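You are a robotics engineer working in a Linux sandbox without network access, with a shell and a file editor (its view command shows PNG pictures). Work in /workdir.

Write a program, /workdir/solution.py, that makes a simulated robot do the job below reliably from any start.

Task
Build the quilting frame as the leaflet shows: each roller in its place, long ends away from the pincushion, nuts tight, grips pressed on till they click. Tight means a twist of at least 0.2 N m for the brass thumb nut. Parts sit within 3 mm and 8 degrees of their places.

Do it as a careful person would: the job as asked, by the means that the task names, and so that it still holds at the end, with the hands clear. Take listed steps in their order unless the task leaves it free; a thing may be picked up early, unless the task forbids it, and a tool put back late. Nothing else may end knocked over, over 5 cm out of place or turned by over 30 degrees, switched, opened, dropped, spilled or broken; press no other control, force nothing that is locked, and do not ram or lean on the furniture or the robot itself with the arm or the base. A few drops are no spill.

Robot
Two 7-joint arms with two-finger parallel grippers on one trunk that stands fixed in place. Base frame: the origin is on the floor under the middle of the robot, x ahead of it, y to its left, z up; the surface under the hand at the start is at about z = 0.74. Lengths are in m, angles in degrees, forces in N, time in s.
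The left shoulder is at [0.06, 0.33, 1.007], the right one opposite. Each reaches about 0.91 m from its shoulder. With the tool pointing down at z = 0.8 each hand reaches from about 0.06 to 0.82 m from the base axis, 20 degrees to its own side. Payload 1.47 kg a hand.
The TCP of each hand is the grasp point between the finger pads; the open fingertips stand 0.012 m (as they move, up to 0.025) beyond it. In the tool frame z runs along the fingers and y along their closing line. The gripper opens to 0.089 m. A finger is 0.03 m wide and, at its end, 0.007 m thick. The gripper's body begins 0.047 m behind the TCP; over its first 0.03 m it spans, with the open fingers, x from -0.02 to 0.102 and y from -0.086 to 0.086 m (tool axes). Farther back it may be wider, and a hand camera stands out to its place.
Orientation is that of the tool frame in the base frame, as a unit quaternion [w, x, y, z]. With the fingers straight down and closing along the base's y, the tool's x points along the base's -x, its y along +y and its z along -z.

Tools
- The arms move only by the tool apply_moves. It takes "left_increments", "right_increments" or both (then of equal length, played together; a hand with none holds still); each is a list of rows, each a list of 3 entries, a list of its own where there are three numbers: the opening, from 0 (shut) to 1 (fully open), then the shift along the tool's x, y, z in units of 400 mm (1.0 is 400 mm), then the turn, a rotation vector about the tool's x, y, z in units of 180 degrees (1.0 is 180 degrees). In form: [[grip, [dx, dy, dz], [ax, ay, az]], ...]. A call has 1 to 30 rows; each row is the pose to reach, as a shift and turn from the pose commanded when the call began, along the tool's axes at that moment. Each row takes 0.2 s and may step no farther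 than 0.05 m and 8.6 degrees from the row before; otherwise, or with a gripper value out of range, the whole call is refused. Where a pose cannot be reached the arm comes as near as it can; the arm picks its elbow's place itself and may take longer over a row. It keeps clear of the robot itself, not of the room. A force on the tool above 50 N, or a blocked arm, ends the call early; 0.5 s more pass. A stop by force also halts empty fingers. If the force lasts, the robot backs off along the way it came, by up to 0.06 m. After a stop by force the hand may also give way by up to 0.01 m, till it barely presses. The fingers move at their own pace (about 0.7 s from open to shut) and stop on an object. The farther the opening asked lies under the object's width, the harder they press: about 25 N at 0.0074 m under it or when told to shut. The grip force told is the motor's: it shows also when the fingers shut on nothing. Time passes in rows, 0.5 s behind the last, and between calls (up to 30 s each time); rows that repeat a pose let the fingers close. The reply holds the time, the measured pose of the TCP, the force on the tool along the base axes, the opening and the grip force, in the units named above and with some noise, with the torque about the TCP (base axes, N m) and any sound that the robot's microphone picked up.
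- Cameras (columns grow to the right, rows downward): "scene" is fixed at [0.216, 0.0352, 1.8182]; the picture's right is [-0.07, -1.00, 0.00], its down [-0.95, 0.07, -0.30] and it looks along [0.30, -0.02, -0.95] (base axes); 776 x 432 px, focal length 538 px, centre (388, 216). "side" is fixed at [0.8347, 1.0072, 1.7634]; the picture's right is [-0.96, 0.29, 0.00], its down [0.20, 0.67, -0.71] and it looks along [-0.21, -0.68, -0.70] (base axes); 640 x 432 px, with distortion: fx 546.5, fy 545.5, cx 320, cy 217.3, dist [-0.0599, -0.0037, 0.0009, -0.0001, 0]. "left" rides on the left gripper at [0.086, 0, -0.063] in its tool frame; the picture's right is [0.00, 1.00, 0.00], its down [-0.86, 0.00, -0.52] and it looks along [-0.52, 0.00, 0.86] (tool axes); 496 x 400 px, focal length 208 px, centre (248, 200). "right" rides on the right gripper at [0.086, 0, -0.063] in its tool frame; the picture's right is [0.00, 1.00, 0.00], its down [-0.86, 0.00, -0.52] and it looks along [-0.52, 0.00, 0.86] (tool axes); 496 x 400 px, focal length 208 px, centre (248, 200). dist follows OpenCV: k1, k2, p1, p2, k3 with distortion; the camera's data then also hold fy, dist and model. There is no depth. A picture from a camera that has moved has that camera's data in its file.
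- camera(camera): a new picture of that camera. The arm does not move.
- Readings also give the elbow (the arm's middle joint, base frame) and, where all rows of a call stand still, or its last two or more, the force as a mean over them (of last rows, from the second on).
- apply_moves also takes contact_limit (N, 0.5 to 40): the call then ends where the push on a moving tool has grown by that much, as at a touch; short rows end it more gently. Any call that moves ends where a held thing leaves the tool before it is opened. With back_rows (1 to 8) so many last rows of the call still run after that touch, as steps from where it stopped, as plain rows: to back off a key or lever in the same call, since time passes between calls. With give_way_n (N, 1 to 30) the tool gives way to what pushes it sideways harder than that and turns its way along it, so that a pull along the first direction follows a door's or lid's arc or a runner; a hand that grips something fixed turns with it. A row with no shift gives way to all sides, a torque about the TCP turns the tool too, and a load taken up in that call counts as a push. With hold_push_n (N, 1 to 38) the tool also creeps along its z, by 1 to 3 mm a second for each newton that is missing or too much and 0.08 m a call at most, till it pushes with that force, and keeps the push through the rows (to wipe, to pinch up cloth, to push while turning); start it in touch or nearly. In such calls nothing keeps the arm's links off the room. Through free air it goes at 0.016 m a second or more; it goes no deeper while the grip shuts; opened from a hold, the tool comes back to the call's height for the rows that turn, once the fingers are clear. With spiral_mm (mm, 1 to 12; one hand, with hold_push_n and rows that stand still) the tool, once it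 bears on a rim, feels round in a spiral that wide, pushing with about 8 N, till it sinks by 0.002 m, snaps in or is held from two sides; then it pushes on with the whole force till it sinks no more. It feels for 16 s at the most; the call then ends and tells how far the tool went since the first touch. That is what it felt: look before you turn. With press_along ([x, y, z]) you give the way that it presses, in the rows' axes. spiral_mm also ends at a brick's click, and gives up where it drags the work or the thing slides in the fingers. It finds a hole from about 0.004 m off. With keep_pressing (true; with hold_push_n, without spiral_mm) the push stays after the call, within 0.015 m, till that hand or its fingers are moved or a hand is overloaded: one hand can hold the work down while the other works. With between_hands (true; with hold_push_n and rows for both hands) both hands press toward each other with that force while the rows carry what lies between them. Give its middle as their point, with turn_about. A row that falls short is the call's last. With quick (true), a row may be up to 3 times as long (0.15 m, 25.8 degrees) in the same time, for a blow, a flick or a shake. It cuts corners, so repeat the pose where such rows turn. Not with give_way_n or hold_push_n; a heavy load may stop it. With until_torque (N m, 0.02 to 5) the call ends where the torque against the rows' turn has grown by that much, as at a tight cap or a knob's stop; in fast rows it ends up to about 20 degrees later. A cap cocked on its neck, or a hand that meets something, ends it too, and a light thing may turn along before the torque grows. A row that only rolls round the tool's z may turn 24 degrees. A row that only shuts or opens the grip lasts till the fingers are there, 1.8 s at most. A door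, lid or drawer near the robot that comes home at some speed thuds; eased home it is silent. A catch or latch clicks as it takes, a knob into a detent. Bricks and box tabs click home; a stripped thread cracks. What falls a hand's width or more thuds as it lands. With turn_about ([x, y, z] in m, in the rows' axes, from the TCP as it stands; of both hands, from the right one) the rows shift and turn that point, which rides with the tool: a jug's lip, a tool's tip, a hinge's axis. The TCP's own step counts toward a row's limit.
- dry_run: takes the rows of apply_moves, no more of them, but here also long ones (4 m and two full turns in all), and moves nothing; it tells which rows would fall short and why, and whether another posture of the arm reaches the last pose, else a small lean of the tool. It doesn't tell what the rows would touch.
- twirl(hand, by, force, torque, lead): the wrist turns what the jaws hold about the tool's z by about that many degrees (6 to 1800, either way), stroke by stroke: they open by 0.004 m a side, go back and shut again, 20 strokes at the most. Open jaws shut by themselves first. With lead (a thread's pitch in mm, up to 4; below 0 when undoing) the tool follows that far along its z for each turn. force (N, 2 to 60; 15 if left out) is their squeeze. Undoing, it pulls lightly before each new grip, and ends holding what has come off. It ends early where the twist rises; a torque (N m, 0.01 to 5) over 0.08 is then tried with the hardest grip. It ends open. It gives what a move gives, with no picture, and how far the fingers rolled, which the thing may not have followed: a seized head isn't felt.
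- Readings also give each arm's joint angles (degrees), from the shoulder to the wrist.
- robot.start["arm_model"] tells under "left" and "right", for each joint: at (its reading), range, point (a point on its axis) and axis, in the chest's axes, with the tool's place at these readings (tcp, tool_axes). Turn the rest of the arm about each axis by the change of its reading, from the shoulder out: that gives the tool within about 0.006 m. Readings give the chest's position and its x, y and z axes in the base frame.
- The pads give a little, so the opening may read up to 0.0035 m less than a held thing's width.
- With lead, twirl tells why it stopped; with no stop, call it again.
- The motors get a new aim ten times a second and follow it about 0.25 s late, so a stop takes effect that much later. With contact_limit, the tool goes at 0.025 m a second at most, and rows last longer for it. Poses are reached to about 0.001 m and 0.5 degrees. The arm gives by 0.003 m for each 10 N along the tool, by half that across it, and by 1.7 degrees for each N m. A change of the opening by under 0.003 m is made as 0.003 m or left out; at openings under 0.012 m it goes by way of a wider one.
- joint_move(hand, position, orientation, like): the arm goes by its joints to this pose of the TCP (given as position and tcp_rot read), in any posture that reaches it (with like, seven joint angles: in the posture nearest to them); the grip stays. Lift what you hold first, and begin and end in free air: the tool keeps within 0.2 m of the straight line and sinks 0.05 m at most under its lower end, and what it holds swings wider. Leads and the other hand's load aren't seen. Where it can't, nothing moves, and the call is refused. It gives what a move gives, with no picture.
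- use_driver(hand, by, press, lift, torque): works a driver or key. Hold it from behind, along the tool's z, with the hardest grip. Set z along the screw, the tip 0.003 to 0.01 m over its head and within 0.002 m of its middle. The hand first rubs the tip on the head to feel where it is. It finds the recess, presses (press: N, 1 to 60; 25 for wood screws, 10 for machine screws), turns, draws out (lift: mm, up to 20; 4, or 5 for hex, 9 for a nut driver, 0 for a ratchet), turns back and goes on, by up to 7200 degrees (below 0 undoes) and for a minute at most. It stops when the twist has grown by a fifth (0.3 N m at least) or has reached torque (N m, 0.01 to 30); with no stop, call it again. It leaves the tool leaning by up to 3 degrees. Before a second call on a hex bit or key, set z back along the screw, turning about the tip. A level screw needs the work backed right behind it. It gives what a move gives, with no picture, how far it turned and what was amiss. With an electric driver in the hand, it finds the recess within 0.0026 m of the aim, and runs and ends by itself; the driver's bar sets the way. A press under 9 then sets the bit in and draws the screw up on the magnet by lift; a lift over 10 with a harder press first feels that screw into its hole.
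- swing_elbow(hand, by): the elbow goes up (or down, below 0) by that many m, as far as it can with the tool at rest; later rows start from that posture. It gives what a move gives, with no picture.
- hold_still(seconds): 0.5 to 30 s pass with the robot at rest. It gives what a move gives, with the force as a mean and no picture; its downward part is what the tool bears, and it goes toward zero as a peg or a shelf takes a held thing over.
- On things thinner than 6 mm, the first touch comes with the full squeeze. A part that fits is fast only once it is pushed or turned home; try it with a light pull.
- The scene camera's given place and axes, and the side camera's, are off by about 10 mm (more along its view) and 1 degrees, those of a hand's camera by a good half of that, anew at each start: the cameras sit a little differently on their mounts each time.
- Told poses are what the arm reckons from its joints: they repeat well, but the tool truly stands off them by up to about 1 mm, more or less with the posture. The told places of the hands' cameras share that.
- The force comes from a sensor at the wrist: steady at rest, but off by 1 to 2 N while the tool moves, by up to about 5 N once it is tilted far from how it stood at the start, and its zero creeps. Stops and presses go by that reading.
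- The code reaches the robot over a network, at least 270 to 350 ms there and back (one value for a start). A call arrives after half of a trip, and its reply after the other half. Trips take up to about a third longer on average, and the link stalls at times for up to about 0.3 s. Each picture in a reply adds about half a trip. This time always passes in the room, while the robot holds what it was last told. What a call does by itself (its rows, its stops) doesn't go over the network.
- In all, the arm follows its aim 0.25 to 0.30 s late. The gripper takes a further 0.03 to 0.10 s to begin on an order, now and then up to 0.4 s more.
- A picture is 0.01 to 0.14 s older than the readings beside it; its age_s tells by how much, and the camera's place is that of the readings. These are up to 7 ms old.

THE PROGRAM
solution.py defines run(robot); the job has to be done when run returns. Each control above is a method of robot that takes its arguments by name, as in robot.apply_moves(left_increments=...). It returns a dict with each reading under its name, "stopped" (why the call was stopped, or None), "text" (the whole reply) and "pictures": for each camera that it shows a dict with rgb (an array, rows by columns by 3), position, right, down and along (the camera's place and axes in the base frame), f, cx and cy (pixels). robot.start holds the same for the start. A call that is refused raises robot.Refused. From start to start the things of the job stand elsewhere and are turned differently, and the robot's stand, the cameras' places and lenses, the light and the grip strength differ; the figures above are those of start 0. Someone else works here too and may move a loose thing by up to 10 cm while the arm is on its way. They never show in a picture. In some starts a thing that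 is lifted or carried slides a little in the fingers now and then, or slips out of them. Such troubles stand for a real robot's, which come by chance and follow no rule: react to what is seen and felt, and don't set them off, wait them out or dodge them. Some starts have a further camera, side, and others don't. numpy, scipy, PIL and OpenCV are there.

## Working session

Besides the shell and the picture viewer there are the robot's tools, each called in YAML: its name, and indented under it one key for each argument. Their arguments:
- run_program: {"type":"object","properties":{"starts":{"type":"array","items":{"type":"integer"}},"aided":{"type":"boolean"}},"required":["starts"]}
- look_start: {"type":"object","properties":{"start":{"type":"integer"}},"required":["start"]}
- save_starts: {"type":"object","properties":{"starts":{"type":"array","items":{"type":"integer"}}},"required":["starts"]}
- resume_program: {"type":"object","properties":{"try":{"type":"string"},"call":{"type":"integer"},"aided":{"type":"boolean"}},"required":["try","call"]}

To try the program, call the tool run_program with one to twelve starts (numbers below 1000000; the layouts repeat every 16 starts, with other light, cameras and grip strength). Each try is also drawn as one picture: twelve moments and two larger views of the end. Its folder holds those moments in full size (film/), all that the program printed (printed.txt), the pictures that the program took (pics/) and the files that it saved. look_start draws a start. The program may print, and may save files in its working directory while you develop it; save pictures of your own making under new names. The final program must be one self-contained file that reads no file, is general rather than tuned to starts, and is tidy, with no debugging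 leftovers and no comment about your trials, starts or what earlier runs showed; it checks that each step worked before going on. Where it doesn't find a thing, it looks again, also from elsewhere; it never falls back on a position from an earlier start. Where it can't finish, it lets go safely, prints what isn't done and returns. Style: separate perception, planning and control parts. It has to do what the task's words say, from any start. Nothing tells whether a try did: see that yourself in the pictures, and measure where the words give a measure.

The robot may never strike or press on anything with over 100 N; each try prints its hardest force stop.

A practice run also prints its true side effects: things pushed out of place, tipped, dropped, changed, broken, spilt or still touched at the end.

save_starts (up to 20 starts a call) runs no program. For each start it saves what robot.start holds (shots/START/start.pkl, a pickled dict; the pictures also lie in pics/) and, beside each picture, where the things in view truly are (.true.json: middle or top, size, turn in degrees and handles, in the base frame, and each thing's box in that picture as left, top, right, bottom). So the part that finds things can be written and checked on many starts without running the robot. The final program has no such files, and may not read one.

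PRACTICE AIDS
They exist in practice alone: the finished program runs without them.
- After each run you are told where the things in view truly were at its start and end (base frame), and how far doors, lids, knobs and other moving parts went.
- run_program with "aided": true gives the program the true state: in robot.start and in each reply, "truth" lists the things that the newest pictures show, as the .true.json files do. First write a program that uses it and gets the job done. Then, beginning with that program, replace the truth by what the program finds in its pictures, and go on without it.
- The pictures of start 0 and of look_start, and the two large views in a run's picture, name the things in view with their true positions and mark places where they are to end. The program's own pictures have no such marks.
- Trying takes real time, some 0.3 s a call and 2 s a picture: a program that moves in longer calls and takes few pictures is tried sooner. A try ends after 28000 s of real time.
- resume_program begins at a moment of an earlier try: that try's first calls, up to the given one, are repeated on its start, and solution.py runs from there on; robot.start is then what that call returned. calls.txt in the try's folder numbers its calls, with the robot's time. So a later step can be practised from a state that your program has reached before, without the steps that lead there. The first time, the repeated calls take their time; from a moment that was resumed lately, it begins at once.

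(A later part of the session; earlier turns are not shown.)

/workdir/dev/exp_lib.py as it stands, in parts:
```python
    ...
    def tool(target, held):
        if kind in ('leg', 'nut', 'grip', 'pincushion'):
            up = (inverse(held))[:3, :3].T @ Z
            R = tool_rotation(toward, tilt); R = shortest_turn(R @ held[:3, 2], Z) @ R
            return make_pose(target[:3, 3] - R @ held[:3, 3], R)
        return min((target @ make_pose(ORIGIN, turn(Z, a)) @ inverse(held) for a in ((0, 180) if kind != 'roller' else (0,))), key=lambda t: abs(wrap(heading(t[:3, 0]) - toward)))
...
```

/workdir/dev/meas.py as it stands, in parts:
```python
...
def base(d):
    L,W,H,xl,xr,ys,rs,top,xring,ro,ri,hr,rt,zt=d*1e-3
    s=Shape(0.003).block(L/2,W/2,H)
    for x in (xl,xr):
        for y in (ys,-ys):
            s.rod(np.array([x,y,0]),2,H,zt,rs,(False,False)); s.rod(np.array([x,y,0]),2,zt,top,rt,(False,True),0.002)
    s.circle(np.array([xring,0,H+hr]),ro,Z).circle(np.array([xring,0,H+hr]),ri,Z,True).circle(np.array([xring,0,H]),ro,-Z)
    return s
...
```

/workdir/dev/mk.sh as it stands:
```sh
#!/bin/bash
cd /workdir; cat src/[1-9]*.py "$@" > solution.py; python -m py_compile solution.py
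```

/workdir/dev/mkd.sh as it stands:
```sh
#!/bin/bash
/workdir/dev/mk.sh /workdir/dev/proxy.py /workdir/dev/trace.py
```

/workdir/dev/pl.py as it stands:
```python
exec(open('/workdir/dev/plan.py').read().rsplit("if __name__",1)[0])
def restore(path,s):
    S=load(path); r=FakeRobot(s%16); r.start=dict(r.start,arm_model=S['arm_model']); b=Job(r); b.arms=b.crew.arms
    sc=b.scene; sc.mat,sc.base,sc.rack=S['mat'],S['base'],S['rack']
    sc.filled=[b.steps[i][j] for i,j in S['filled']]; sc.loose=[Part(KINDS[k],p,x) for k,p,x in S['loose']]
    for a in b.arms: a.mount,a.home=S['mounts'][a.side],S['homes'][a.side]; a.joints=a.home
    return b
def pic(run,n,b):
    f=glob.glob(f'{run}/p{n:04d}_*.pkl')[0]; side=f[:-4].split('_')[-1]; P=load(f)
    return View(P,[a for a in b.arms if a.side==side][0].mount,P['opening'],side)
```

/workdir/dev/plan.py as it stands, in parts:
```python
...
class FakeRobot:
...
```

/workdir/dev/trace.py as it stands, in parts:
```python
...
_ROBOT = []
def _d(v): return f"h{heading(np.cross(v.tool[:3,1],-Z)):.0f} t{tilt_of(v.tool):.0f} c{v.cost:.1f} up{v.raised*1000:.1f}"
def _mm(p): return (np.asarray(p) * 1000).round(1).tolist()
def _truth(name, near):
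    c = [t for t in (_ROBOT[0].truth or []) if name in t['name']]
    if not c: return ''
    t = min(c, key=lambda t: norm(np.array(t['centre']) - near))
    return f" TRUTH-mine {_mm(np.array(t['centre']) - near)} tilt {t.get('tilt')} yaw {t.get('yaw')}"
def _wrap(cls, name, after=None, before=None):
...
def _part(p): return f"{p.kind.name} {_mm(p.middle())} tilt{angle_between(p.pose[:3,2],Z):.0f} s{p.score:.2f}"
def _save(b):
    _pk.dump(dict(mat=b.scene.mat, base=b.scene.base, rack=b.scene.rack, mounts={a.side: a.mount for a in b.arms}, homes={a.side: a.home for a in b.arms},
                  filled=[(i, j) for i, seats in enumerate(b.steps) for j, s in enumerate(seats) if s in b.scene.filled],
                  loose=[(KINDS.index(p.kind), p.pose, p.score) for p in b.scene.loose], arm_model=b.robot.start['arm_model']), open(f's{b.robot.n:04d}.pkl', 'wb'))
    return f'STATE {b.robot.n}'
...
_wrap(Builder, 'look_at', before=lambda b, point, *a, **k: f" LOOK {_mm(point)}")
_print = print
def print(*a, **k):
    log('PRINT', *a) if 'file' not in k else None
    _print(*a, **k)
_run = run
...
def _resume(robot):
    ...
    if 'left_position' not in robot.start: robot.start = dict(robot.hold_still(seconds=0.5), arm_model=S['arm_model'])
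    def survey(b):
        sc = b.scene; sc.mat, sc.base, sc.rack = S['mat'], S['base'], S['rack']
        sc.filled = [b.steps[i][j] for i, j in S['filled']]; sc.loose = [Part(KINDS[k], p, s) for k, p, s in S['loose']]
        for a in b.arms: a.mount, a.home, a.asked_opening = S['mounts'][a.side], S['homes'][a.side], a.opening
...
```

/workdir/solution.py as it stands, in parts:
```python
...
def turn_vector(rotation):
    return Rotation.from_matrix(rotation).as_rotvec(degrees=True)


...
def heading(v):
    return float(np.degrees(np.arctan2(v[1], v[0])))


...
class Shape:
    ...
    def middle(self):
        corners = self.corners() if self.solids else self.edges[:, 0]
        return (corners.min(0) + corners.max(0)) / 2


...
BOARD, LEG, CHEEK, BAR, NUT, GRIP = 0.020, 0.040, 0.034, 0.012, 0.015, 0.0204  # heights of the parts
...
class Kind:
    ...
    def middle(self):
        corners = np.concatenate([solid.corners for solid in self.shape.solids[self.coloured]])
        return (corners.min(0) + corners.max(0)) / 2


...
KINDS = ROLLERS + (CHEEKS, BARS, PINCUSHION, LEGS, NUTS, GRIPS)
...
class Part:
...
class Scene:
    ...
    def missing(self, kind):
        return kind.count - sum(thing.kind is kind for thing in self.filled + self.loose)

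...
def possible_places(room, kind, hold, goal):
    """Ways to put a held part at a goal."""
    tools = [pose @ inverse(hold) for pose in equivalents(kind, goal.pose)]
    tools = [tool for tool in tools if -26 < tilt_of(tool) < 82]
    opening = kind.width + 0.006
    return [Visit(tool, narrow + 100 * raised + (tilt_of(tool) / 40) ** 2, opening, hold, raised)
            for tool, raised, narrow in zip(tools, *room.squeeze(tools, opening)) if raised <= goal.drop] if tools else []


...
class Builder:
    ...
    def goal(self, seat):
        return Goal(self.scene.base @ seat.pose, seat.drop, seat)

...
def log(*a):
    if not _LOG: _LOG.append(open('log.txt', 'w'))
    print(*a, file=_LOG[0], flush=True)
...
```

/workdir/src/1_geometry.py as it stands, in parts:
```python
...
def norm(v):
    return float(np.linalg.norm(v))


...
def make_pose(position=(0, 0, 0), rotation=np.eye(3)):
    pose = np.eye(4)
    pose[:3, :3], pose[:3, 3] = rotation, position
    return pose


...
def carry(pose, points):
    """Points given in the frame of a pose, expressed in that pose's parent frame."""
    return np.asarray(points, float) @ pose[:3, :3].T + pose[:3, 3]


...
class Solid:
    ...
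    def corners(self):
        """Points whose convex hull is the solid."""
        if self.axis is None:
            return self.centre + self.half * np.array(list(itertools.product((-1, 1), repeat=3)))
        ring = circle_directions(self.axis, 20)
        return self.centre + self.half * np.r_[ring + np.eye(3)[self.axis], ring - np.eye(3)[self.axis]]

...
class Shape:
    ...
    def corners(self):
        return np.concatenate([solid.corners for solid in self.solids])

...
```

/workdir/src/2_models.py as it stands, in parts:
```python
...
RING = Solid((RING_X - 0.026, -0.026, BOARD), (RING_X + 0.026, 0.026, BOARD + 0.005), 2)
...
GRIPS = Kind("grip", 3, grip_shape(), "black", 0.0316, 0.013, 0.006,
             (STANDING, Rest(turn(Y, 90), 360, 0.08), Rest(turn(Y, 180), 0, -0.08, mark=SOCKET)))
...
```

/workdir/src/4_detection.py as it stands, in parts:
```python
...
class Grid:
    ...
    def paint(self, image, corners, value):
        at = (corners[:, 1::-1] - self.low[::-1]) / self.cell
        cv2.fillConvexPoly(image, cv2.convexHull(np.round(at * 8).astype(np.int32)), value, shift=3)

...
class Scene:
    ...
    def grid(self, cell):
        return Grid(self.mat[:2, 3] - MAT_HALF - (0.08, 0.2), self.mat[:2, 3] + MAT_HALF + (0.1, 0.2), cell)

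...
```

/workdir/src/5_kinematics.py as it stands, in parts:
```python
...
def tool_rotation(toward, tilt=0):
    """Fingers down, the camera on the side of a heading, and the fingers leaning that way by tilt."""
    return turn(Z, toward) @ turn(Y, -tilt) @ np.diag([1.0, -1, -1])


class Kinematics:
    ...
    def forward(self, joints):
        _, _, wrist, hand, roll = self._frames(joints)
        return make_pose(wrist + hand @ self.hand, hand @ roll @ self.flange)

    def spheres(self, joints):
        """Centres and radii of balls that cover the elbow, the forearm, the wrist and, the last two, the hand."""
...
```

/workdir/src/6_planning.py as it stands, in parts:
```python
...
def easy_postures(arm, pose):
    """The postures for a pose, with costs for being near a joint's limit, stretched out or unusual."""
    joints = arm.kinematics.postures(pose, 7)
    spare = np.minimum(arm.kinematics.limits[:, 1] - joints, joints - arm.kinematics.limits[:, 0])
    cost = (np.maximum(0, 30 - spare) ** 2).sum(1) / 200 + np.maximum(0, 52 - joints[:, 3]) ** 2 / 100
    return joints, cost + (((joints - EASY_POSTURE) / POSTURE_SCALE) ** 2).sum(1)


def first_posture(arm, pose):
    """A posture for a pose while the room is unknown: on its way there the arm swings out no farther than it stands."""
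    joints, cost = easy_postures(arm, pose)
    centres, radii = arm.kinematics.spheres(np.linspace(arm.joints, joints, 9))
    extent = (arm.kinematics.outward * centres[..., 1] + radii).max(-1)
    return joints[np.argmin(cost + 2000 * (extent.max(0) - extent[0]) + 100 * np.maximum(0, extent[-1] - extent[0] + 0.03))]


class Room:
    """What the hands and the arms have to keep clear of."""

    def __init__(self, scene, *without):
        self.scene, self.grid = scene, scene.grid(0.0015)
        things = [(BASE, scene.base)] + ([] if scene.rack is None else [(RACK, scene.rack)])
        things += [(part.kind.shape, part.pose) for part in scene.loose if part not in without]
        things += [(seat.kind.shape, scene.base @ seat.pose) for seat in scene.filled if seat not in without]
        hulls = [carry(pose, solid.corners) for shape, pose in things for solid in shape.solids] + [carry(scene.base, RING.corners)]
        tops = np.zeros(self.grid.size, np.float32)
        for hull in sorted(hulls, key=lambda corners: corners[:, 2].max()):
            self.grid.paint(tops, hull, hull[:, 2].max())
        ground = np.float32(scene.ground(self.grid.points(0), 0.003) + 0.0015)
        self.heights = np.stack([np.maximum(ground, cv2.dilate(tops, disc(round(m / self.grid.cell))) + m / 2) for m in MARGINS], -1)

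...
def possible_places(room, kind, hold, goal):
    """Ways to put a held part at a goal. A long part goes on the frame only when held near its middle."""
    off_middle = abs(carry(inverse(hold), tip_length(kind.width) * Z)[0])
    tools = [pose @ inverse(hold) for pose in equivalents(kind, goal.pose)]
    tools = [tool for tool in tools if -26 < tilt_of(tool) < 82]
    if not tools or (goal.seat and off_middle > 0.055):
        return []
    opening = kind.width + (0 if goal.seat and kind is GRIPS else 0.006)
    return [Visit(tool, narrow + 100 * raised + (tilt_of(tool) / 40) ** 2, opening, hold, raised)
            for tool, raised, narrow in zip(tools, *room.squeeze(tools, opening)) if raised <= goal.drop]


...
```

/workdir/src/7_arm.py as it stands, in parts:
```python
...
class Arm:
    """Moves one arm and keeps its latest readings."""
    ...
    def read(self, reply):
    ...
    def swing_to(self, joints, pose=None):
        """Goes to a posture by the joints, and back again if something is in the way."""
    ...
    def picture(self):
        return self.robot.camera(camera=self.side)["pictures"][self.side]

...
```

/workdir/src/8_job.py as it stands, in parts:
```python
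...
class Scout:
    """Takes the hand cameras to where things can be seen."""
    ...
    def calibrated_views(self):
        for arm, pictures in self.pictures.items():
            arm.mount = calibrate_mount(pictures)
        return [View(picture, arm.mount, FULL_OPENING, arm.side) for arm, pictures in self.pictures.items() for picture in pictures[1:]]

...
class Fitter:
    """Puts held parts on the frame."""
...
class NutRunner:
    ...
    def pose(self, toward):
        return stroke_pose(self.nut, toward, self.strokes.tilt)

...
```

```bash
            self.scene.loose = [part for part in self.scene.loose if all(part.kind is not seat.kind for seat in seats)]
            raise Setback(f"no {seats[0].kind.name} can be taken")
        place = self.porter.take(transfer)
        if transfer.goal.seat:
            self.fitter.fit(transfer.arm, transfer.goal.seat, place)
        else:
            self.porter.set_down(transfer.arm, transfer.goal, place)

    def do_up(self, seat):
        self.twists[seat] = NutRunner(self.crew, seat).run()

    def build(self):
        self.scout.survey()
        for seats in self.steps:
            self.persist(functools.partial(self.move_a_part, seats), lambda: not self.open_seats(seats), 6 + 2 * len(seats))
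            for seat in seats if seats[0].kind is NUTS else ():
                self.persist(functools.partial(self.do_up, seat), lambda: seat in self.twists, 4)

    def withdraw(self):
        """Lets go safely and takes the hands away."""
        if self.scene.base is not None:
            with contextlib.suppress(Setback):
                self.empty_hands()
            for arm in self.crew.arms:
                with contextlib.suppress(Setback):
                    self.crew.go_home(arm)

    def undone(self):
        seats = [seat for seats in self.steps for seat in seats]
        lacking = [f"a {seat.kind.name} is not on" for seat in self.open_seats(seats)]
        return lacking + ["a nut is not tight" for seat in seats if seat.kind is NUTS and self.twists.get(seat, 0) < NutRunner.TIGHT]


def run(robot):
    job = Job(robot)
    try:
        job.build()
    except Setback:
        print("The job cannot be finished.")
    finally:
        job.withdraw()
    print(f"Not done: {', '.join(job.undone())}." if job.undone() else "The frame is built.")
E
python - <<'E'
p='/workdir/src/7_arm.py'; s=open(p).read()
s=s.replace('''    def loosen(self):''','''    def let_go(self, way=Z):
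        """Opens a little and draws back."""
        self.held = None
        self.set_opening(self.opening + 0.006)
        self.shift(0.03 * way, step=0.01, wait=2)

    def loosen(self):''')
open(p,'w').write(s)
p='/workdir/dev/plan.py'; s=open(p).read()
s=s.replace("B=Builder(FakeRobot(s)); B.scene=sc; out=[]","B=Crew(FakeRobot(s),sc); B.steps=leaflet_steps(); out=[]")
s=s.replace("""            try: part,goal,tr=B.choose(op)
            except Setback as e: out.append(f'FAIL {e}'); sc.filled.append(op[0]); continue""","""            tr=plan_next(sc,B.arms,op)
            if tr is None: out.append(f'FAIL {op[0].kind.name}'); sc.filled.append(op[0]); continue
            part,goal=tr.part,tr.goal""")
open(p,'w').write(s)
p='/workdir/dev/pl.py'; s=open(p).read()
s=s.replace("b=Builder(r)","b=Job(r); b.arms=b.crew.arms")
open(p,'w').write(s)
E
cat > /tmp/f.py <<'E'
import sys,re
for l in sys.stdin:
    parts=l.strip().split(' | ')
    print(parts[0][:18], ' | '.join(p for p in parts if re.search(r'FAIL|RELAY|NO |X|grip|c\d\d|c[6-9]\.|\d\ds|[5-9]s|Error|line',p)))
E
(python dev/plan.py 1 3 5 4 > /tmp/a.txt 2>&1 &  python dev/plan.py 7 10 13 8 > /tmp/b.txt 2>&1; wait); cat /tmp/a.txt /tmp/b.txt | python /tmp/f.py
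```

```text
1 [0.556 0.088] le white l h-0 t10 c9.7 > h-90 t10 c7.4 0s | grip r h45 t-24 c1.3 > h90 t66 c5.0 R121 bs1.2 1s | grip r h30 t-24 c2.4 > h90 t66 c4.8 bs0.7 1s | pincu RELAY l h-135 t-0 c1.1 > h-45 t-0 c0.8 9s | FAIL grip
3 [0.657 0.087] le white l h0 t10 c7.0 > h-90 t10 c7.6 0s | grip r h105 t-24 c1.6 > h90 t66 c4.8 bs0.7 1s | grip r h30 t-24 c1.3 > h90 t66 c4.8 R121 bs0.9 1s | pincu RELAY r h165 t0 c0.7 > h90 t0 c0.6 6s | grip RELAY r h45 t0 c0.6 > h165 t-0 c1.2 6s | grip r h150 t-24 c3.8 > h90 t66 c11.3 R121 bs0.8 0s
5 [0.559 0.088] le white l h0 t0 c5.8 > h-90 t1 c7.2 0s | nut r h-1 t70 c11.1 > h-120 t-20 c1.6 R121 0s | FAIL nut | grip r h15 t-24 c1.4 > h90 t65 c4.9 R121 bs1.2 1s | grip r h30 t-24 c1.5 > h90 t65 c4.8 bs1.2 1s | FAIL grip
4 [0.707 0.138] le white l h0 t10 c7.1 > h-90 t10 c7.8 0s | bar l h0 t40 c6.7 > h0 t40 c3.4 0s | grip r h135 t-24 c1.7 > h90 t66 c4.9 R121 bs0.9 1s | FAIL grip | FAIL grip
7 [0.609 0.136] le white l h-0 t-0 c5.7 > h-90 t1 c7.2 0s | grip r h60 t-24 c1.3 > h90 t65 c6.4 R121 bs1.2 1s | grip r h45 t-24 c2.1 > h90 t65 c5.1 R121 bs1.2 1s | FAIL grip
10 [0.608 0.138] l white l h-0 t10 c7.1 > h-90 t10 c7.5 0s | grip r h15 t-24 c1.4 > h90 t65 c6.5 R121 bs0.7 1s | grip r h30 t-19 c1.1 > h90 t70 c6.8 bs1.2 1s | pincu RELAY r h165 t-0 c1.2 > h75 t-0 c0.6 8s | FAIL grip
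13 [0.668 0.073] l white l h0 t10 c7.0 > h-88 t10 c7.7 0s | grip r h165 t-24 c1.7 > h92 t65 c4.8 R121 bs1.0 1s | grip r h30 t-24 c1.3 > h92 t65 c4.7 bs0.8 1s | pincu RELAY r h-45 t-0 c1.0 > h60 t-0 c0.5 8s | FAIL grip
8 [0.558 0.035] le white l h0 t0 c5.8 > h-90 t1 c7.2 0s | grip r h30 t-24 c1.4 > h90 t65 c4.8 R121 bs0.8 1s | grip r h-15 t-24 c1.4 > h90 t65 c4.7 bs0.8 1s | FAIL grip
```

```bash
cd /workdir; cat > dev/ed.py <<'E'
def sub(p,pairs):
    p='/workdir/'+p; s=open(p).read()
    for a,b in pairs:
        assert s.count(a)==1,(p,a,s.count(a))
        s=s.replace(a,b)
    open(p,'w').write(s)
def between(p,a,b,new):
    p='/workdir/'+p; s=open(p).read(); i=s.index(a); j=s.index(b,i) if b else len(s)
    open(p,'w').write(s[:i]+new+s[j:])
E
python - <<'E'
exec(open('/workdir/dev/ed.py').read())
sub('src/6_planning.py',[
("for seat in scene.filled if seat not in without]","for seat in scene.filled if seat not in without and seat.kind is not GRIPS]"),
('''        hulls = [carry(pose, solid.corners) for shape, pose in things for solid in shape.solids] + [carry(scene.base, RING.corners)]
        tops = np.zeros(self.grid.size, np.float32)
        for hull in sorted(hulls, key=lambda corners: corners[:, 2].max()):
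            self.grid.paint(tops, hull, hull[:, 2].max())
''','''        layers = [layer for shape, pose in things for solid in shape.solids for layer in terraces(solid, pose)]
        tops = np.zeros(self.grid.size, np.float32)
        for height, points in sorted(layers + terraces(RING, scene.base), key=lambda layer: layer[0]):
            self.grid.paint(tops, points, height)
'''),
("class Room:\n",'''def terraces(solid, pose):
    """Heights, with the outlines of flat layers up to them, that together cover a solid from above."""
    points = carry(pose, solid.corners)
    top = points[:, 2].max()
    if solid.axis is None or abs(pose[2, solid.axis]) > 0.05:
        return [(top, points)]
    levels = top - solid.half[solid.across[0]] * np.array([2.1, 0.7, 0.4, 0.2, 0])
    return [(high, points[points[:, 2] > low - 0.002]) for low, high in zip(levels, levels[1:])]


class Room:
'''),
("    opening = kind.width + (0 if goal.seat and kind is GRIPS else 0.006)\n","    opening = kind.width + 0.006\n"),
('    """What the hands and the arms have to keep clear of."""','    """What the hands and the arms have to keep clear of. Grips on the frame leave room for each other by design."""'),
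])
E
(python dev/plan.py 1 3 5 4 > /tmp/a.txt 2>&1 &  python dev/plan.py 7 10 13 8 > /tmp/b.txt 2>&1; wait); cat /tmp/a.txt /tmp/b.txt | python /tmp/f.py
cat > /tmp/k.py <<'E'
exec(open('/workdir/dev/pl.py').read())
for s in range(16):
  for side,y in (('right',-0.2),('left',0.28)):
    a=Arm(FakeRobot(s),side); pose=make_pose((0.42,y,1.05),tool_rotation(0,31)); q=first_posture(a,pose)
    c,rad=a.kinematics.spheres(np.linspace(a.joints,q,20)); e=(a.kinematics.outward*c[...,1]+rad).max(-1)
    print(s,q.round(0),e[[0,-1]].round(3),e.max().round(3),end=' | ' if side=='right' else '\n')
E
python /tmp/k.py
```

```text
1 [0.556 0.088] le green l h0 t-0 c6.1 > h-90 t0 c2.1 0s | grip r h45 t-24 c1.3 > h90 t66 c5.0 R121 bs1.2 1s | grip r h75 t-24 c1.6 > h90 t66 c5.0 R121 bs0.7 1s | grip r h15 t-24 c1.7 > h90 t66 c4.9 bs0.7 1s
3 [0.657 0.087] le white l h0 t0 c0.5 > h-90 t-0 c7.4 0s | green l h-0 t0 c0.5 > h-90 t0 c7.2 0s | grip r h105 t-24 c1.6 > h90 t66 c4.8 bs0.7 1s | grip r h-15 t-24 c1.3 > h90 t66 c4.8 R121 bs0.8 1s | grip r h30 t-24 c1.3 > h90 t66 c4.8 R121 bs0.9 1s
5 [0.559 0.088] le nut r h-1 t70 c11.1 > h-120 t-20 c1.6 R121 1s | FAIL nut | grip r h15 t-24 c1.4 > h90 t65 c4.9 R121 bs1.2 1s | grip r h15 t-24 c1.5 > h90 t65 c5.0 bs0.7 1s | grip r h30 t-24 c1.5 > h90 t65 c4.8 bs1.2 1s
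4 [0.707 0.138] le green l h0 t-0 c0.6 > h-90 t0 c7.3 0s | bar l h0 t40 c6.7 > h0 t40 c1.9 0s | grip r h135 t-24 c1.7 > h90 t66 c4.9 R121 bs0.9 1s | grip r h15 t-24 c1.2 > h90 t66 c5.9 bs1.4 1s | grip RELAY l h-0 t10 c1.2 > h-75 t10 c0.6 2s | grip r h-75 t-24 c1.5 > h90 t66 c5.0 R121 bs1.4 1s
7 [0.609 0.136] le grip r h60 t-24 c1.3 > h90 t65 c6.4 R121 bs1.2 1s | grip r h60 t-24 c2.0 > h90 t65 c6.0 R121 bs0.7 1s | grip r h15 t-24 c1.4 > h90 t65 c5.0 bs1.2 1s
10 [0.608 0.138] l grip r h15 t-24 c1.4 > h90 t65 c6.5 R121 bs0.7 1s | grip r h15 t-24 c1.3 > h90 t66 c4.9 R121 bs0.7 1s | grip r h30 t-19 c1.1 > h90 t70 c6.8 bs1.2 1s
13 [0.668 0.073] l green l h0 t0 c0.5 > h-88 t1 c7.3 0s | grip r h165 t-24 c1.7 > h92 t65 c4.8 R121 bs1.0 1s | grip r h-15 t-24 c1.5 > h92 t65 c4.7 bs0.8 1s | grip r h30 t-24 c1.3 > h92 t65 c4.7 bs0.8 1s
8 [0.558 0.035] le grip r h30 t-24 c1.4 > h90 t65 c4.8 R121 bs0.8 1s | grip r h-15 t-24 c1.4 > h90 t65 c4.7 bs0.8 1s | grip r h-65 t70 c10.9 > h90 t64 c6.2 R121 bs0.7 0s
0 [-19. -51.  36. 148.  28.  48.   0.] [0.492 0.358] 0.493 | 0 [ 117.   79. -137.  147.   64.   79.  -40.] [0.46 0.38] 0.46
1 [ 18. -41.   7. 149. -11.  43.  30.] [0.538 0.494] 0.538 | 1 [ -68.  -41.   45.  127. -133.  -60.  140.] [0.489 0.411] 0.489
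2 [  70.  -16.  -29.  120.  146.  -54. -124.] [0.526 0.484] 0.526 | 2 [  63.  -26.  -32.  125.  144.  -54. -134.] [0.569 0.535] 0.569
3 [  35.  -13.   -2.  118.  158.  -50. -136.] [0.486 0.459] 0.486 | 3 [ -4. -48.  13. 153.   9.  43.   2.] [0.514 0.433] 0.515
4 [  42.  -14.   -7.  119.  156.  -51. -134.] [0.492 0.463] 0.492 | 4 [ -69.  -41.   45.  127. -133.  -60.  140.] [0.525 0.412] 0.525
5 [ 10. -42.  14. 149.  -3.  43.  24.] [0.505 0.469] 0.505 | 5 [ -68.  -41.   45.  127. -133.  -60.  140.] [0.513 0.411] 0.513
6 [  36.  -13.   -2.  118.  158.  -50. -136.] [0.487 0.459] 0.487 | 6 [  7. -47.   3. 153.  -4.  43.  12.] [0.517 0.479] 0.517
7 [  2. -43.  20. 149.   5.  43.  18.] [0.492 0.443] 0.492 | 7 [ -68.  -41.   45.  127. -133.  -60.  140.] [0.489 0.412] 0.489
8 [  2. -43.  20. 149.   5.  43.  18.] [0.482 0.443] 0.482 | 8 [ 121.   76. -137.  148.   61.   75.  -38.] [0.424 0.38 ] 0.424
9 [ -5. -45.  26. 149.  12.  44.  12.] [0.527 0.417] 0.528 | 9 [ 117.   79. -137.  147.   64.   79.  -40.] [0.461 0.38 ] 0.461
10 [ -3. -45.  24. 149.  10.  43.  14.] [0.486 0.426] 0.486 | 10 [  66.  -27.  -34.  125.  142.  -55. -132.] [0.572 0.54 ] 0.572
11 [  70.  -16.  -29.  120.  146.  -54. -124.] [0.59  0.484] 0.59 | 11 [ 117.   79. -137.  147.   64.   79.  -40.] [0.435 0.38 ] 0.435
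12 [  29.  -13.    3.  118.  160.  -50. -138.] [0.478 0.454] 0.478 | 12 [-21. -52.  26. 152.  27.  47. -12.] [0.531 0.38 ] 0.533
13 [ 12. -41.  11. 149.  -6.  43.  26.] [0.579 0.478] 0.58 | 13 [ 117.   79. -137.  147.   64.   79.  -40.] [0.46 0.38] 0.46
14 [ 130.   77. -132.  144.   60.   73.  -24.] [0.435 0.3  ] 0.435 | 14 [  5. -47.   5. 153.  -2.  43.  10.] [0.627 0.47 ] 0.628
15 [  5. -43.  18. 149.   2.  43.  20.] [0.489 0.452] 0.489 | 15 [ -68.  -41.   45.  127. -133.  -60.  140.] [0.494 0.411] 0.494
```

```bash
cd /workdir; python - <<'E'
exec(open('/workdir/dev/ed.py').read())
between('src/6_planning.py','def first_posture','def terraces','''def first_posture(arm, pose):
    """A posture for a pose while the room is unknown: on its way the arm swings out no farther than it has to."""
    joints, cost = easy_postures(arm, pose)
    plain = np.abs(joints[:, [0, 4]]).max(1) < 75
    centres, radii = arm.kinematics.spheres(np.linspace(arm.joints, joints[plain], 9))
    rightmost = (radii - centres[..., 1]).max(-1)
    outward = np.maximum(0, rightmost.max(0) - np.maximum(rightmost[0], 0.46)) + np.maximum(0, rightmost[-1] - 0.45) / 20
    sinking = np.maximum(0, min(arm.pose[2, 3], pose[2, 3]) - centres[:, :, -1, 2].min(0))
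    return joints[plain][np.argmin(cost[plain] + 2000 * (outward + sinking))]


''')
s=open('/workdir/dev/trace.py').read()
a=s.index("def _save(b)"); b=s.index("_print = print")
s=s[:a]+'''_JOB = []
def _save():
    b = _JOB[0]; n = _ROBOT[0].n; arms = b.crew.arms
    _pk.dump(dict(mat=b.scene.mat, base=b.scene.base, rack=b.scene.rack, mounts={a.side: a.mount for a in arms}, homes={a.side: a.home for a in arms},
                  filled=[(i, j) for i, seats in enumerate(b.steps) for j, s in enumerate(seats) if s in b.scene.filled], twists={b.steps[4].index(s): t for s, t in b.twists.items()},
                  loose=[(KINDS.index(p.kind), p.pose, p.score) for p in b.scene.loose], arm_model=_ROBOT[0].start['arm_model']), open(f's{n:04d}.pkl', 'wb'))
    return f'STATE {n}'
_wrap(Job, 'build', before=lambda b: _JOB.append(b) or 'BUILD')
_wrap(Scout, 'survey', lambda r, b: f"SURVEY base {_mm(b.scene.base[:3,3])} {heading(b.scene.base[:3,0]):.1f} missing { {k.name: b.scene.missing(k) for k in KINDS if b.scene.missing(k)} }")
_wrap(None, 'plan_next', lambda r, *a: 'CHOOSE None' if r is None else f"CHOOSE {_part(r.part)} {'seat' + str(_mm(r.goal.seat.pose[:2,3])) if r.goal.seat else 'RELAY'} {r.arm.side} {_d(r.pick)} > {_d(r.place)}", lambda *a: _save())
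_wrap(Porter, 'take', lambda r, b, tr: f" TOOK {_part(tr.part)} place {_d(r)}")
_wrap(Fitter, 'aim', lambda r, b, arm, seat: f" AIM {_mm(r[:3,3])} base {_mm(b.scene.base[:2,3])} {heading(b.scene.base[:3,0]):.2f} seat-base {_mm(carry(r @ arm.held.pose, arm.held.kind.middle) - carry(b.scene.base @ seat.pose, arm.held.kind.middle))}")
_wrap(None, 'held_pose', lambda r, view, held: f" HELD shift {_mm(carry(r, held.kind.middle) - carry(held.pose, held.kind.middle))} turn {turn_vector(r[:3,:3] @ held.pose[:3,:3].T).round(1)}")
_wrap(Fitter, 'feel_in', lambda r, arm, tool, *a: f" FELT offset(tool) {_mm(tool[:3,:3].T @ (r[:3,3] - tool[:3,3]))} n={_ROBOT[0].n}")
Fitter.feel_in = staticmethod(Fitter.feel_in)
_wrap(Scene, 'height_over_seat', lambda r, sc, view, seat: f" HEIGHT {seat.kind.name} {None if r is None else round(r * 1000, 1)}" + _truth(seat.kind.name.split()[-1], carry(sc.base @ seat.pose, seat.kind.shape.middle())))
_wrap(None, 'locate_nut', lambda r, views, guess, hs: f" NUT {_mm(r)} {'(not seen)' if r is guess else ''}" + _truth('nut', r + 0.0075 * Z))
_wrap(None, 'plan_strokes', lambda r, *a: f"STROKES {r and (r.arm.side, r.tilt, int(r.first), int(r.last))}", lambda *a: _save())
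_wrap(NutRunner, 'run', lambda r, b: f" TWIST {r:.3f}")
_wrap(Crew, 'look_at', before=lambda b, point, *a, **k: f" LOOK {_mm(point)}")
'''+s[b:]
a=s.index("    def survey(b):")
s=s[:a]+'''    def survey(scout):
        b = _JOB[0]; sc = b.scene; sc.mat, sc.base, sc.rack = S['mat'], S['base'], S['rack']
        sc.filled = [b.steps[i][j] for i, j in S['filled']]; sc.loose = [Part(KINDS[k], p, s) for k, p, s in S['loose']]
        b.twists = {b.steps[4][j]: t for j, t in S['twists'].items()}
        for a in b.crew.arms: a.mount, a.home, a.asked_opening = S['mounts'][a.side], S['homes'][a.side], a.opening
    Scout.survey = survey
    exec(' '.join(cfg[1:]), globals())
    _run(robot)
    log('END cpu', _tm.process_time())
'''
open('/workdir/dev/trace.py','w').write(s)
E
python /tmp/k.py; dev/mkd.sh; python -c "import solution"; python -m pyflakes solution.py 2>/dev/null | head
```

```text
0 [-19. -51.  36. 148.  28.  48.   0.] [0.492 0.358] 0.493 | 0 [ 12. -47.  -1. 153. -10.  44.  16.] [0.46  0.497] 0.508
1 [  2. -43.  20. 149.   5.  43.  18.] [0.538 0.443] 0.538 | 1 [ 12. -47.  -2. 153. -10.  43.  16.] [0.489 0.497] 0.512
2 [  2. -43.  20. 149.   5.  43.  18.] [0.526 0.443] 0.53 | 2 [ 12. -47.  -2. 153. -10.  44.  16.] [0.569 0.497] 0.587
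3 [-21. -52.  38. 148.  31.  49.  -2.] [0.486 0.347] 0.494 | 3 [ 12. -47.  -2. 153. -10.  43.  16.] [0.514 0.497] 0.52
4 [ -9. -47.  29. 149.  18.  45.   8.] [0.492 0.398] 0.505 | 4 [ 12. -47.  -1. 153. -10.  44.  16.] [0.525 0.497] 0.539
5 [  2. -43.  20. 149.   5.  43.  18.] [0.505 0.443] 0.505 | 5 [ 12. -47.  -2. 153. -10.  44.  16.] [0.513 0.497] 0.529
6 [-14. -49.  33. 149.  23.  46.   4.] [0.487 0.378] 0.498 | 6 [ 12. -47.  -2. 153. -10.  44.  16.] [0.517 0.497] 0.517
7 [  2. -43.  20. 149.   5.  43.  18.] [0.492 0.443] 0.492 | 7 [ 12. -47.  -1. 153. -10.  43.  16.] [0.489 0.497] 0.511
8 [  2. -43.  20. 149.   5.  43.  18.] [0.482 0.443] 0.482 | 8 [ 12. -47.  -2. 153. -10.  43.  16.] [0.424 0.497] 0.497
9 [ -5. -45.  26. 149.  12.  44.  12.] [0.527 0.417] 0.528 | 9 [ 12. -47.  -2. 153. -10.  44.  16.] [0.461 0.497] 0.51
10 [ -3. -45.  24. 149.  10.  43.  14.] [0.486 0.426] 0.486 | 10 [ 12. -47.  -2. 153. -10.  44.  16.] [0.572 0.497] 0.6
11 [ 12. -41.  11. 149.  -6.  43.  26.] [0.59  0.478] 0.606 | 11 [ 12. -47.  -1. 153. -10.  44.  16.] [0.435 0.497] 0.502
12 [-19. -51.  36. 148.  28.  48.   0.] [0.478 0.358] 0.488 | 12 [ 12. -47.  -2. 153. -10.  44.  16.] [0.531 0.497] 0.539
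13 [  5. -43.  18. 149.   2.  43.  20.] [0.579 0.452] 0.58 | 13 [ 12. -47.  -2. 153. -10.  43.  16.] [0.46  0.497] 0.506
14 [ -5. -45.  26. 149.  12.  44.  12.] [0.435 0.417] 0.459 | 14 [ 12. -47.  -1. 153. -10.  43.  16.] [0.627 0.497] 0.628
15 [  2. -43.  20. 149.   5.  43.  18.] [0.489 0.444] 0.489 | 15 [ 12. -47.  -2. 153. -10.  44.  16.] [0.494 0.497] 0.512
```

```bash
cd /workdir; cat > /tmp/k.py <<'E'
exec(open('/workdir/dev/pl.py').read())
for s in range(16):
    a=Arm(FakeRobot(s),'right'); out=[]
    for pose in (make_pose((0.46,-0.16,1.05),a.pose[:3,:3]),make_pose((0.42,-0.2,1.05),tool_rotation(0,31))):
        q=first_posture(a,pose)
        way=np.linspace(a.joints,q,20); c,rad=a.kinematics.spheres(way); e=(a.kinematics.outward*c[...,1]+rad).max(-1)
        P=np.array([a.kinematics.forward(j)[:3,3] for j in way]); dev=np.linalg.norm(P-np.linspace(P[0],P[-1],20),axis=1).max()
        out+=[q.round(0),e[[0,-1]].round(3),e.max().round(3),'dev',dev.round(3)]; a.joints=q; a.pose=pose
    print(s,*out)
E
python /tmp/k.py
```

```text
0 [  16.   -9.    6.  113.    1.   76. -158.] [0.492 0.447] 0.492 dev 0.003 [  2. -43.  20. 149.   4.  43.  18.] [0.447 0.443] 0.456 dev 0.012
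1 [  16.   -9.    7.  113.    1.   76. -158.] [0.538 0.446] 0.538 dev 0.013 [  2. -43.  20. 149.   5.  43.  18.] [0.446 0.443] 0.456 dev 0.012
2 [  16.   -9.    7.  113.    1.   76. -158.] [0.526 0.446] 0.526 dev 0.014 [  2. -43.  20. 149.   5.  43.  18.] [0.446 0.443] 0.456 dev 0.012
3 [  16.   -9.    6.  113.    1.   76. -158.] [0.486 0.447] 0.486 dev 0.005 [  2. -43.  20. 149.   5.  43.  18.] [0.447 0.443] 0.456 dev 0.012
4 [  15.   -9.    8.  113.    1.   76. -158.] [0.492 0.446] 0.492 dev 0.007 [  2. -43.  20. 149.   4.  43.  18.] [0.446 0.443] 0.455 dev 0.012
5 [  16.   -9.    7.  113.    1.   76. -158.] [0.505 0.447] 0.505 dev 0.022 [  2. -43.  20. 149.   5.  43.  18.] [0.447 0.443] 0.456 dev 0.012
6 [  15.   -9.    7.  113.    1.   76. -158.] [0.487 0.446] 0.487 dev 0.005 [  2. -43.  20. 149.   5.  43.  18.] [0.446 0.443] 0.455 dev 0.012
7 [  15.   -9.    8.  113.    1.   76. -158.] [0.492 0.446] 0.492 dev 0.003 [  2. -43.  20. 149.   5.  43.  18.] [0.446 0.443] 0.455 dev 0.012
8 [  14.   -9.    8.  113.    1.   76. -158.] [0.482 0.446] 0.482 dev 0.019 [  2. -43.  20. 149.   5.  43.  18.] [0.446 0.443] 0.454 dev 0.012
9 [  14.   -9.    8.  113.    1.   76. -158.] [0.527 0.446] 0.527 dev 0.013 [  2. -43.  20. 149.   5.  43.  18.] [0.446 0.444] 0.454 dev 0.012
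10 [  15.   -9.    8.  113.    1.   76. -158.] [0.486 0.446] 0.486 dev 0.003 [  2. -43.  20. 149.   5.  43.  18.] [0.446 0.443] 0.454 dev 0.012
11 [  16.   -9.    7.  113.    1.   76. -158.] [0.59  0.447] 0.59 dev 0.119 [  2. -43.  20. 149.   4.  43.  18.] [0.447 0.444] 0.456 dev 0.012
12 [  15.   -9.    8.  113.    1.   76. -158.] [0.478 0.446] 0.478 dev 0.005 [  2. -43.  20. 149.   5.  43.  18.] [0.446 0.444] 0.455 dev 0.012
13 [  16.   -9.    7.  113.    1.   76. -158.] [0.579 0.446] 0.579 dev 0.04 [  2. -43.  20. 149.   5.  43.  18.] [0.446 0.443] 0.456 dev 0.012
14 [  14.   -9.    9.  113.    1.   76. -158.] [0.435 0.445] 0.445 dev 0.002 [  2. -43.  20. 149.   5.  43.  18.] [0.445 0.443] 0.453 dev 0.011
15 [  16.   -9.    7.  113.    1.   76. -158.] [0.489 0.446] 0.489 dev 0.004 [  2. -43.  20. 149.   5.  43.  18.] [0.446 0.444] 0.456 dev 0.012
```

```bash
cd /workdir; python - <<'E'
exec(open('/workdir/dev/ed.py').read())
between('src/8_job.py','    def survey(self):','            views = self.calibrated_views()\n            if scene.find_mat','''    def first_picture(self, arm, pose):
        """Takes a picture from high up. The right elbow, which may be near a wall, is drawn in before the hand turns."""
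        drawn_in = [make_pose(pose[:3, 3] + (0.04, 0.04, 0), arm.pose[:3, :3])] if arm.side == "right" else []
        for target in drawn_in + [pose]:
            with contextlib.suppress(Setback):
                arm.swing_to(first_posture(arm, target), target)
        self.pictures[arm].append(arm.picture())

    def survey(self):
        """Finds how the cameras sit, then the mat, the base and the loose parts."""
        scene, (left, right) = self.scene, self.crew.arms
        for ahead, height, tilt in ((0.42, 1.05, 31), (0.46, 1.14, 31), (0.40, 1.12, 20), (0.48, 1.08, 38)):
            for arm, y in ((left, 0.28), (right, -0.20)):
                self.first_picture(arm, make_pose((ahead, y, height), tool_rotation(0, tilt)))
''')
E
cat > /tmp/k.py <<'E'
exec(open('/workdir/dev/pl.py').read())
for s in range(16):
  for side,pose in (('left',make_pose((0.42,0.28,1.05),tool_rotation(0,31))),('right',make_pose((0.46,-0.16,1.05),tool_rotation(180,0)))):
    a=Arm(FakeRobot(s),side); q=first_posture(a,pose)
    P=np.array([a.kinematics.forward(j)[:3,3] for j in np.linspace(a.joints,q,20)]); dev=np.linalg.norm(P-np.linspace(P[0],P[-1],20),axis=1).max()
    if dev>0.04: print(s,side,a.joints,dev.round(3),P[::4].round(2).tolist())
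E
python /tmp/k.py; dev/mkd.sh
```

```text
10 left [ 103.   -33.   -74.   117.6  -32.8   75.2 -138.8] 0.042 [[0.49, 0.21, 0.99], [0.47, 0.22, 1.02], [0.45, 0.23, 1.05], [0.44, 0.24, 1.07], [0.42, 0.26, 1.06]]
11 right [ 108.2  -36.9  -87.7   99.3  -37.2   84.  -154.5] 0.12 [[0.57, -0.34, 1.02], [0.54, -0.32, 1.11], [0.5, -0.28, 1.15], [0.48, -0.23, 1.14], [0.47, -0.19, 1.1]]
13 right [  79.   -33.9  -47.6  126.4  -24.9   79.1 -138.4] 0.04 [[0.41, -0.21, 1.03], [0.42, -0.21, 1.06], [0.43, -0.2, 1.07], [0.44, -0.19, 1.08], [0.45, -0.17, 1.06]]
```

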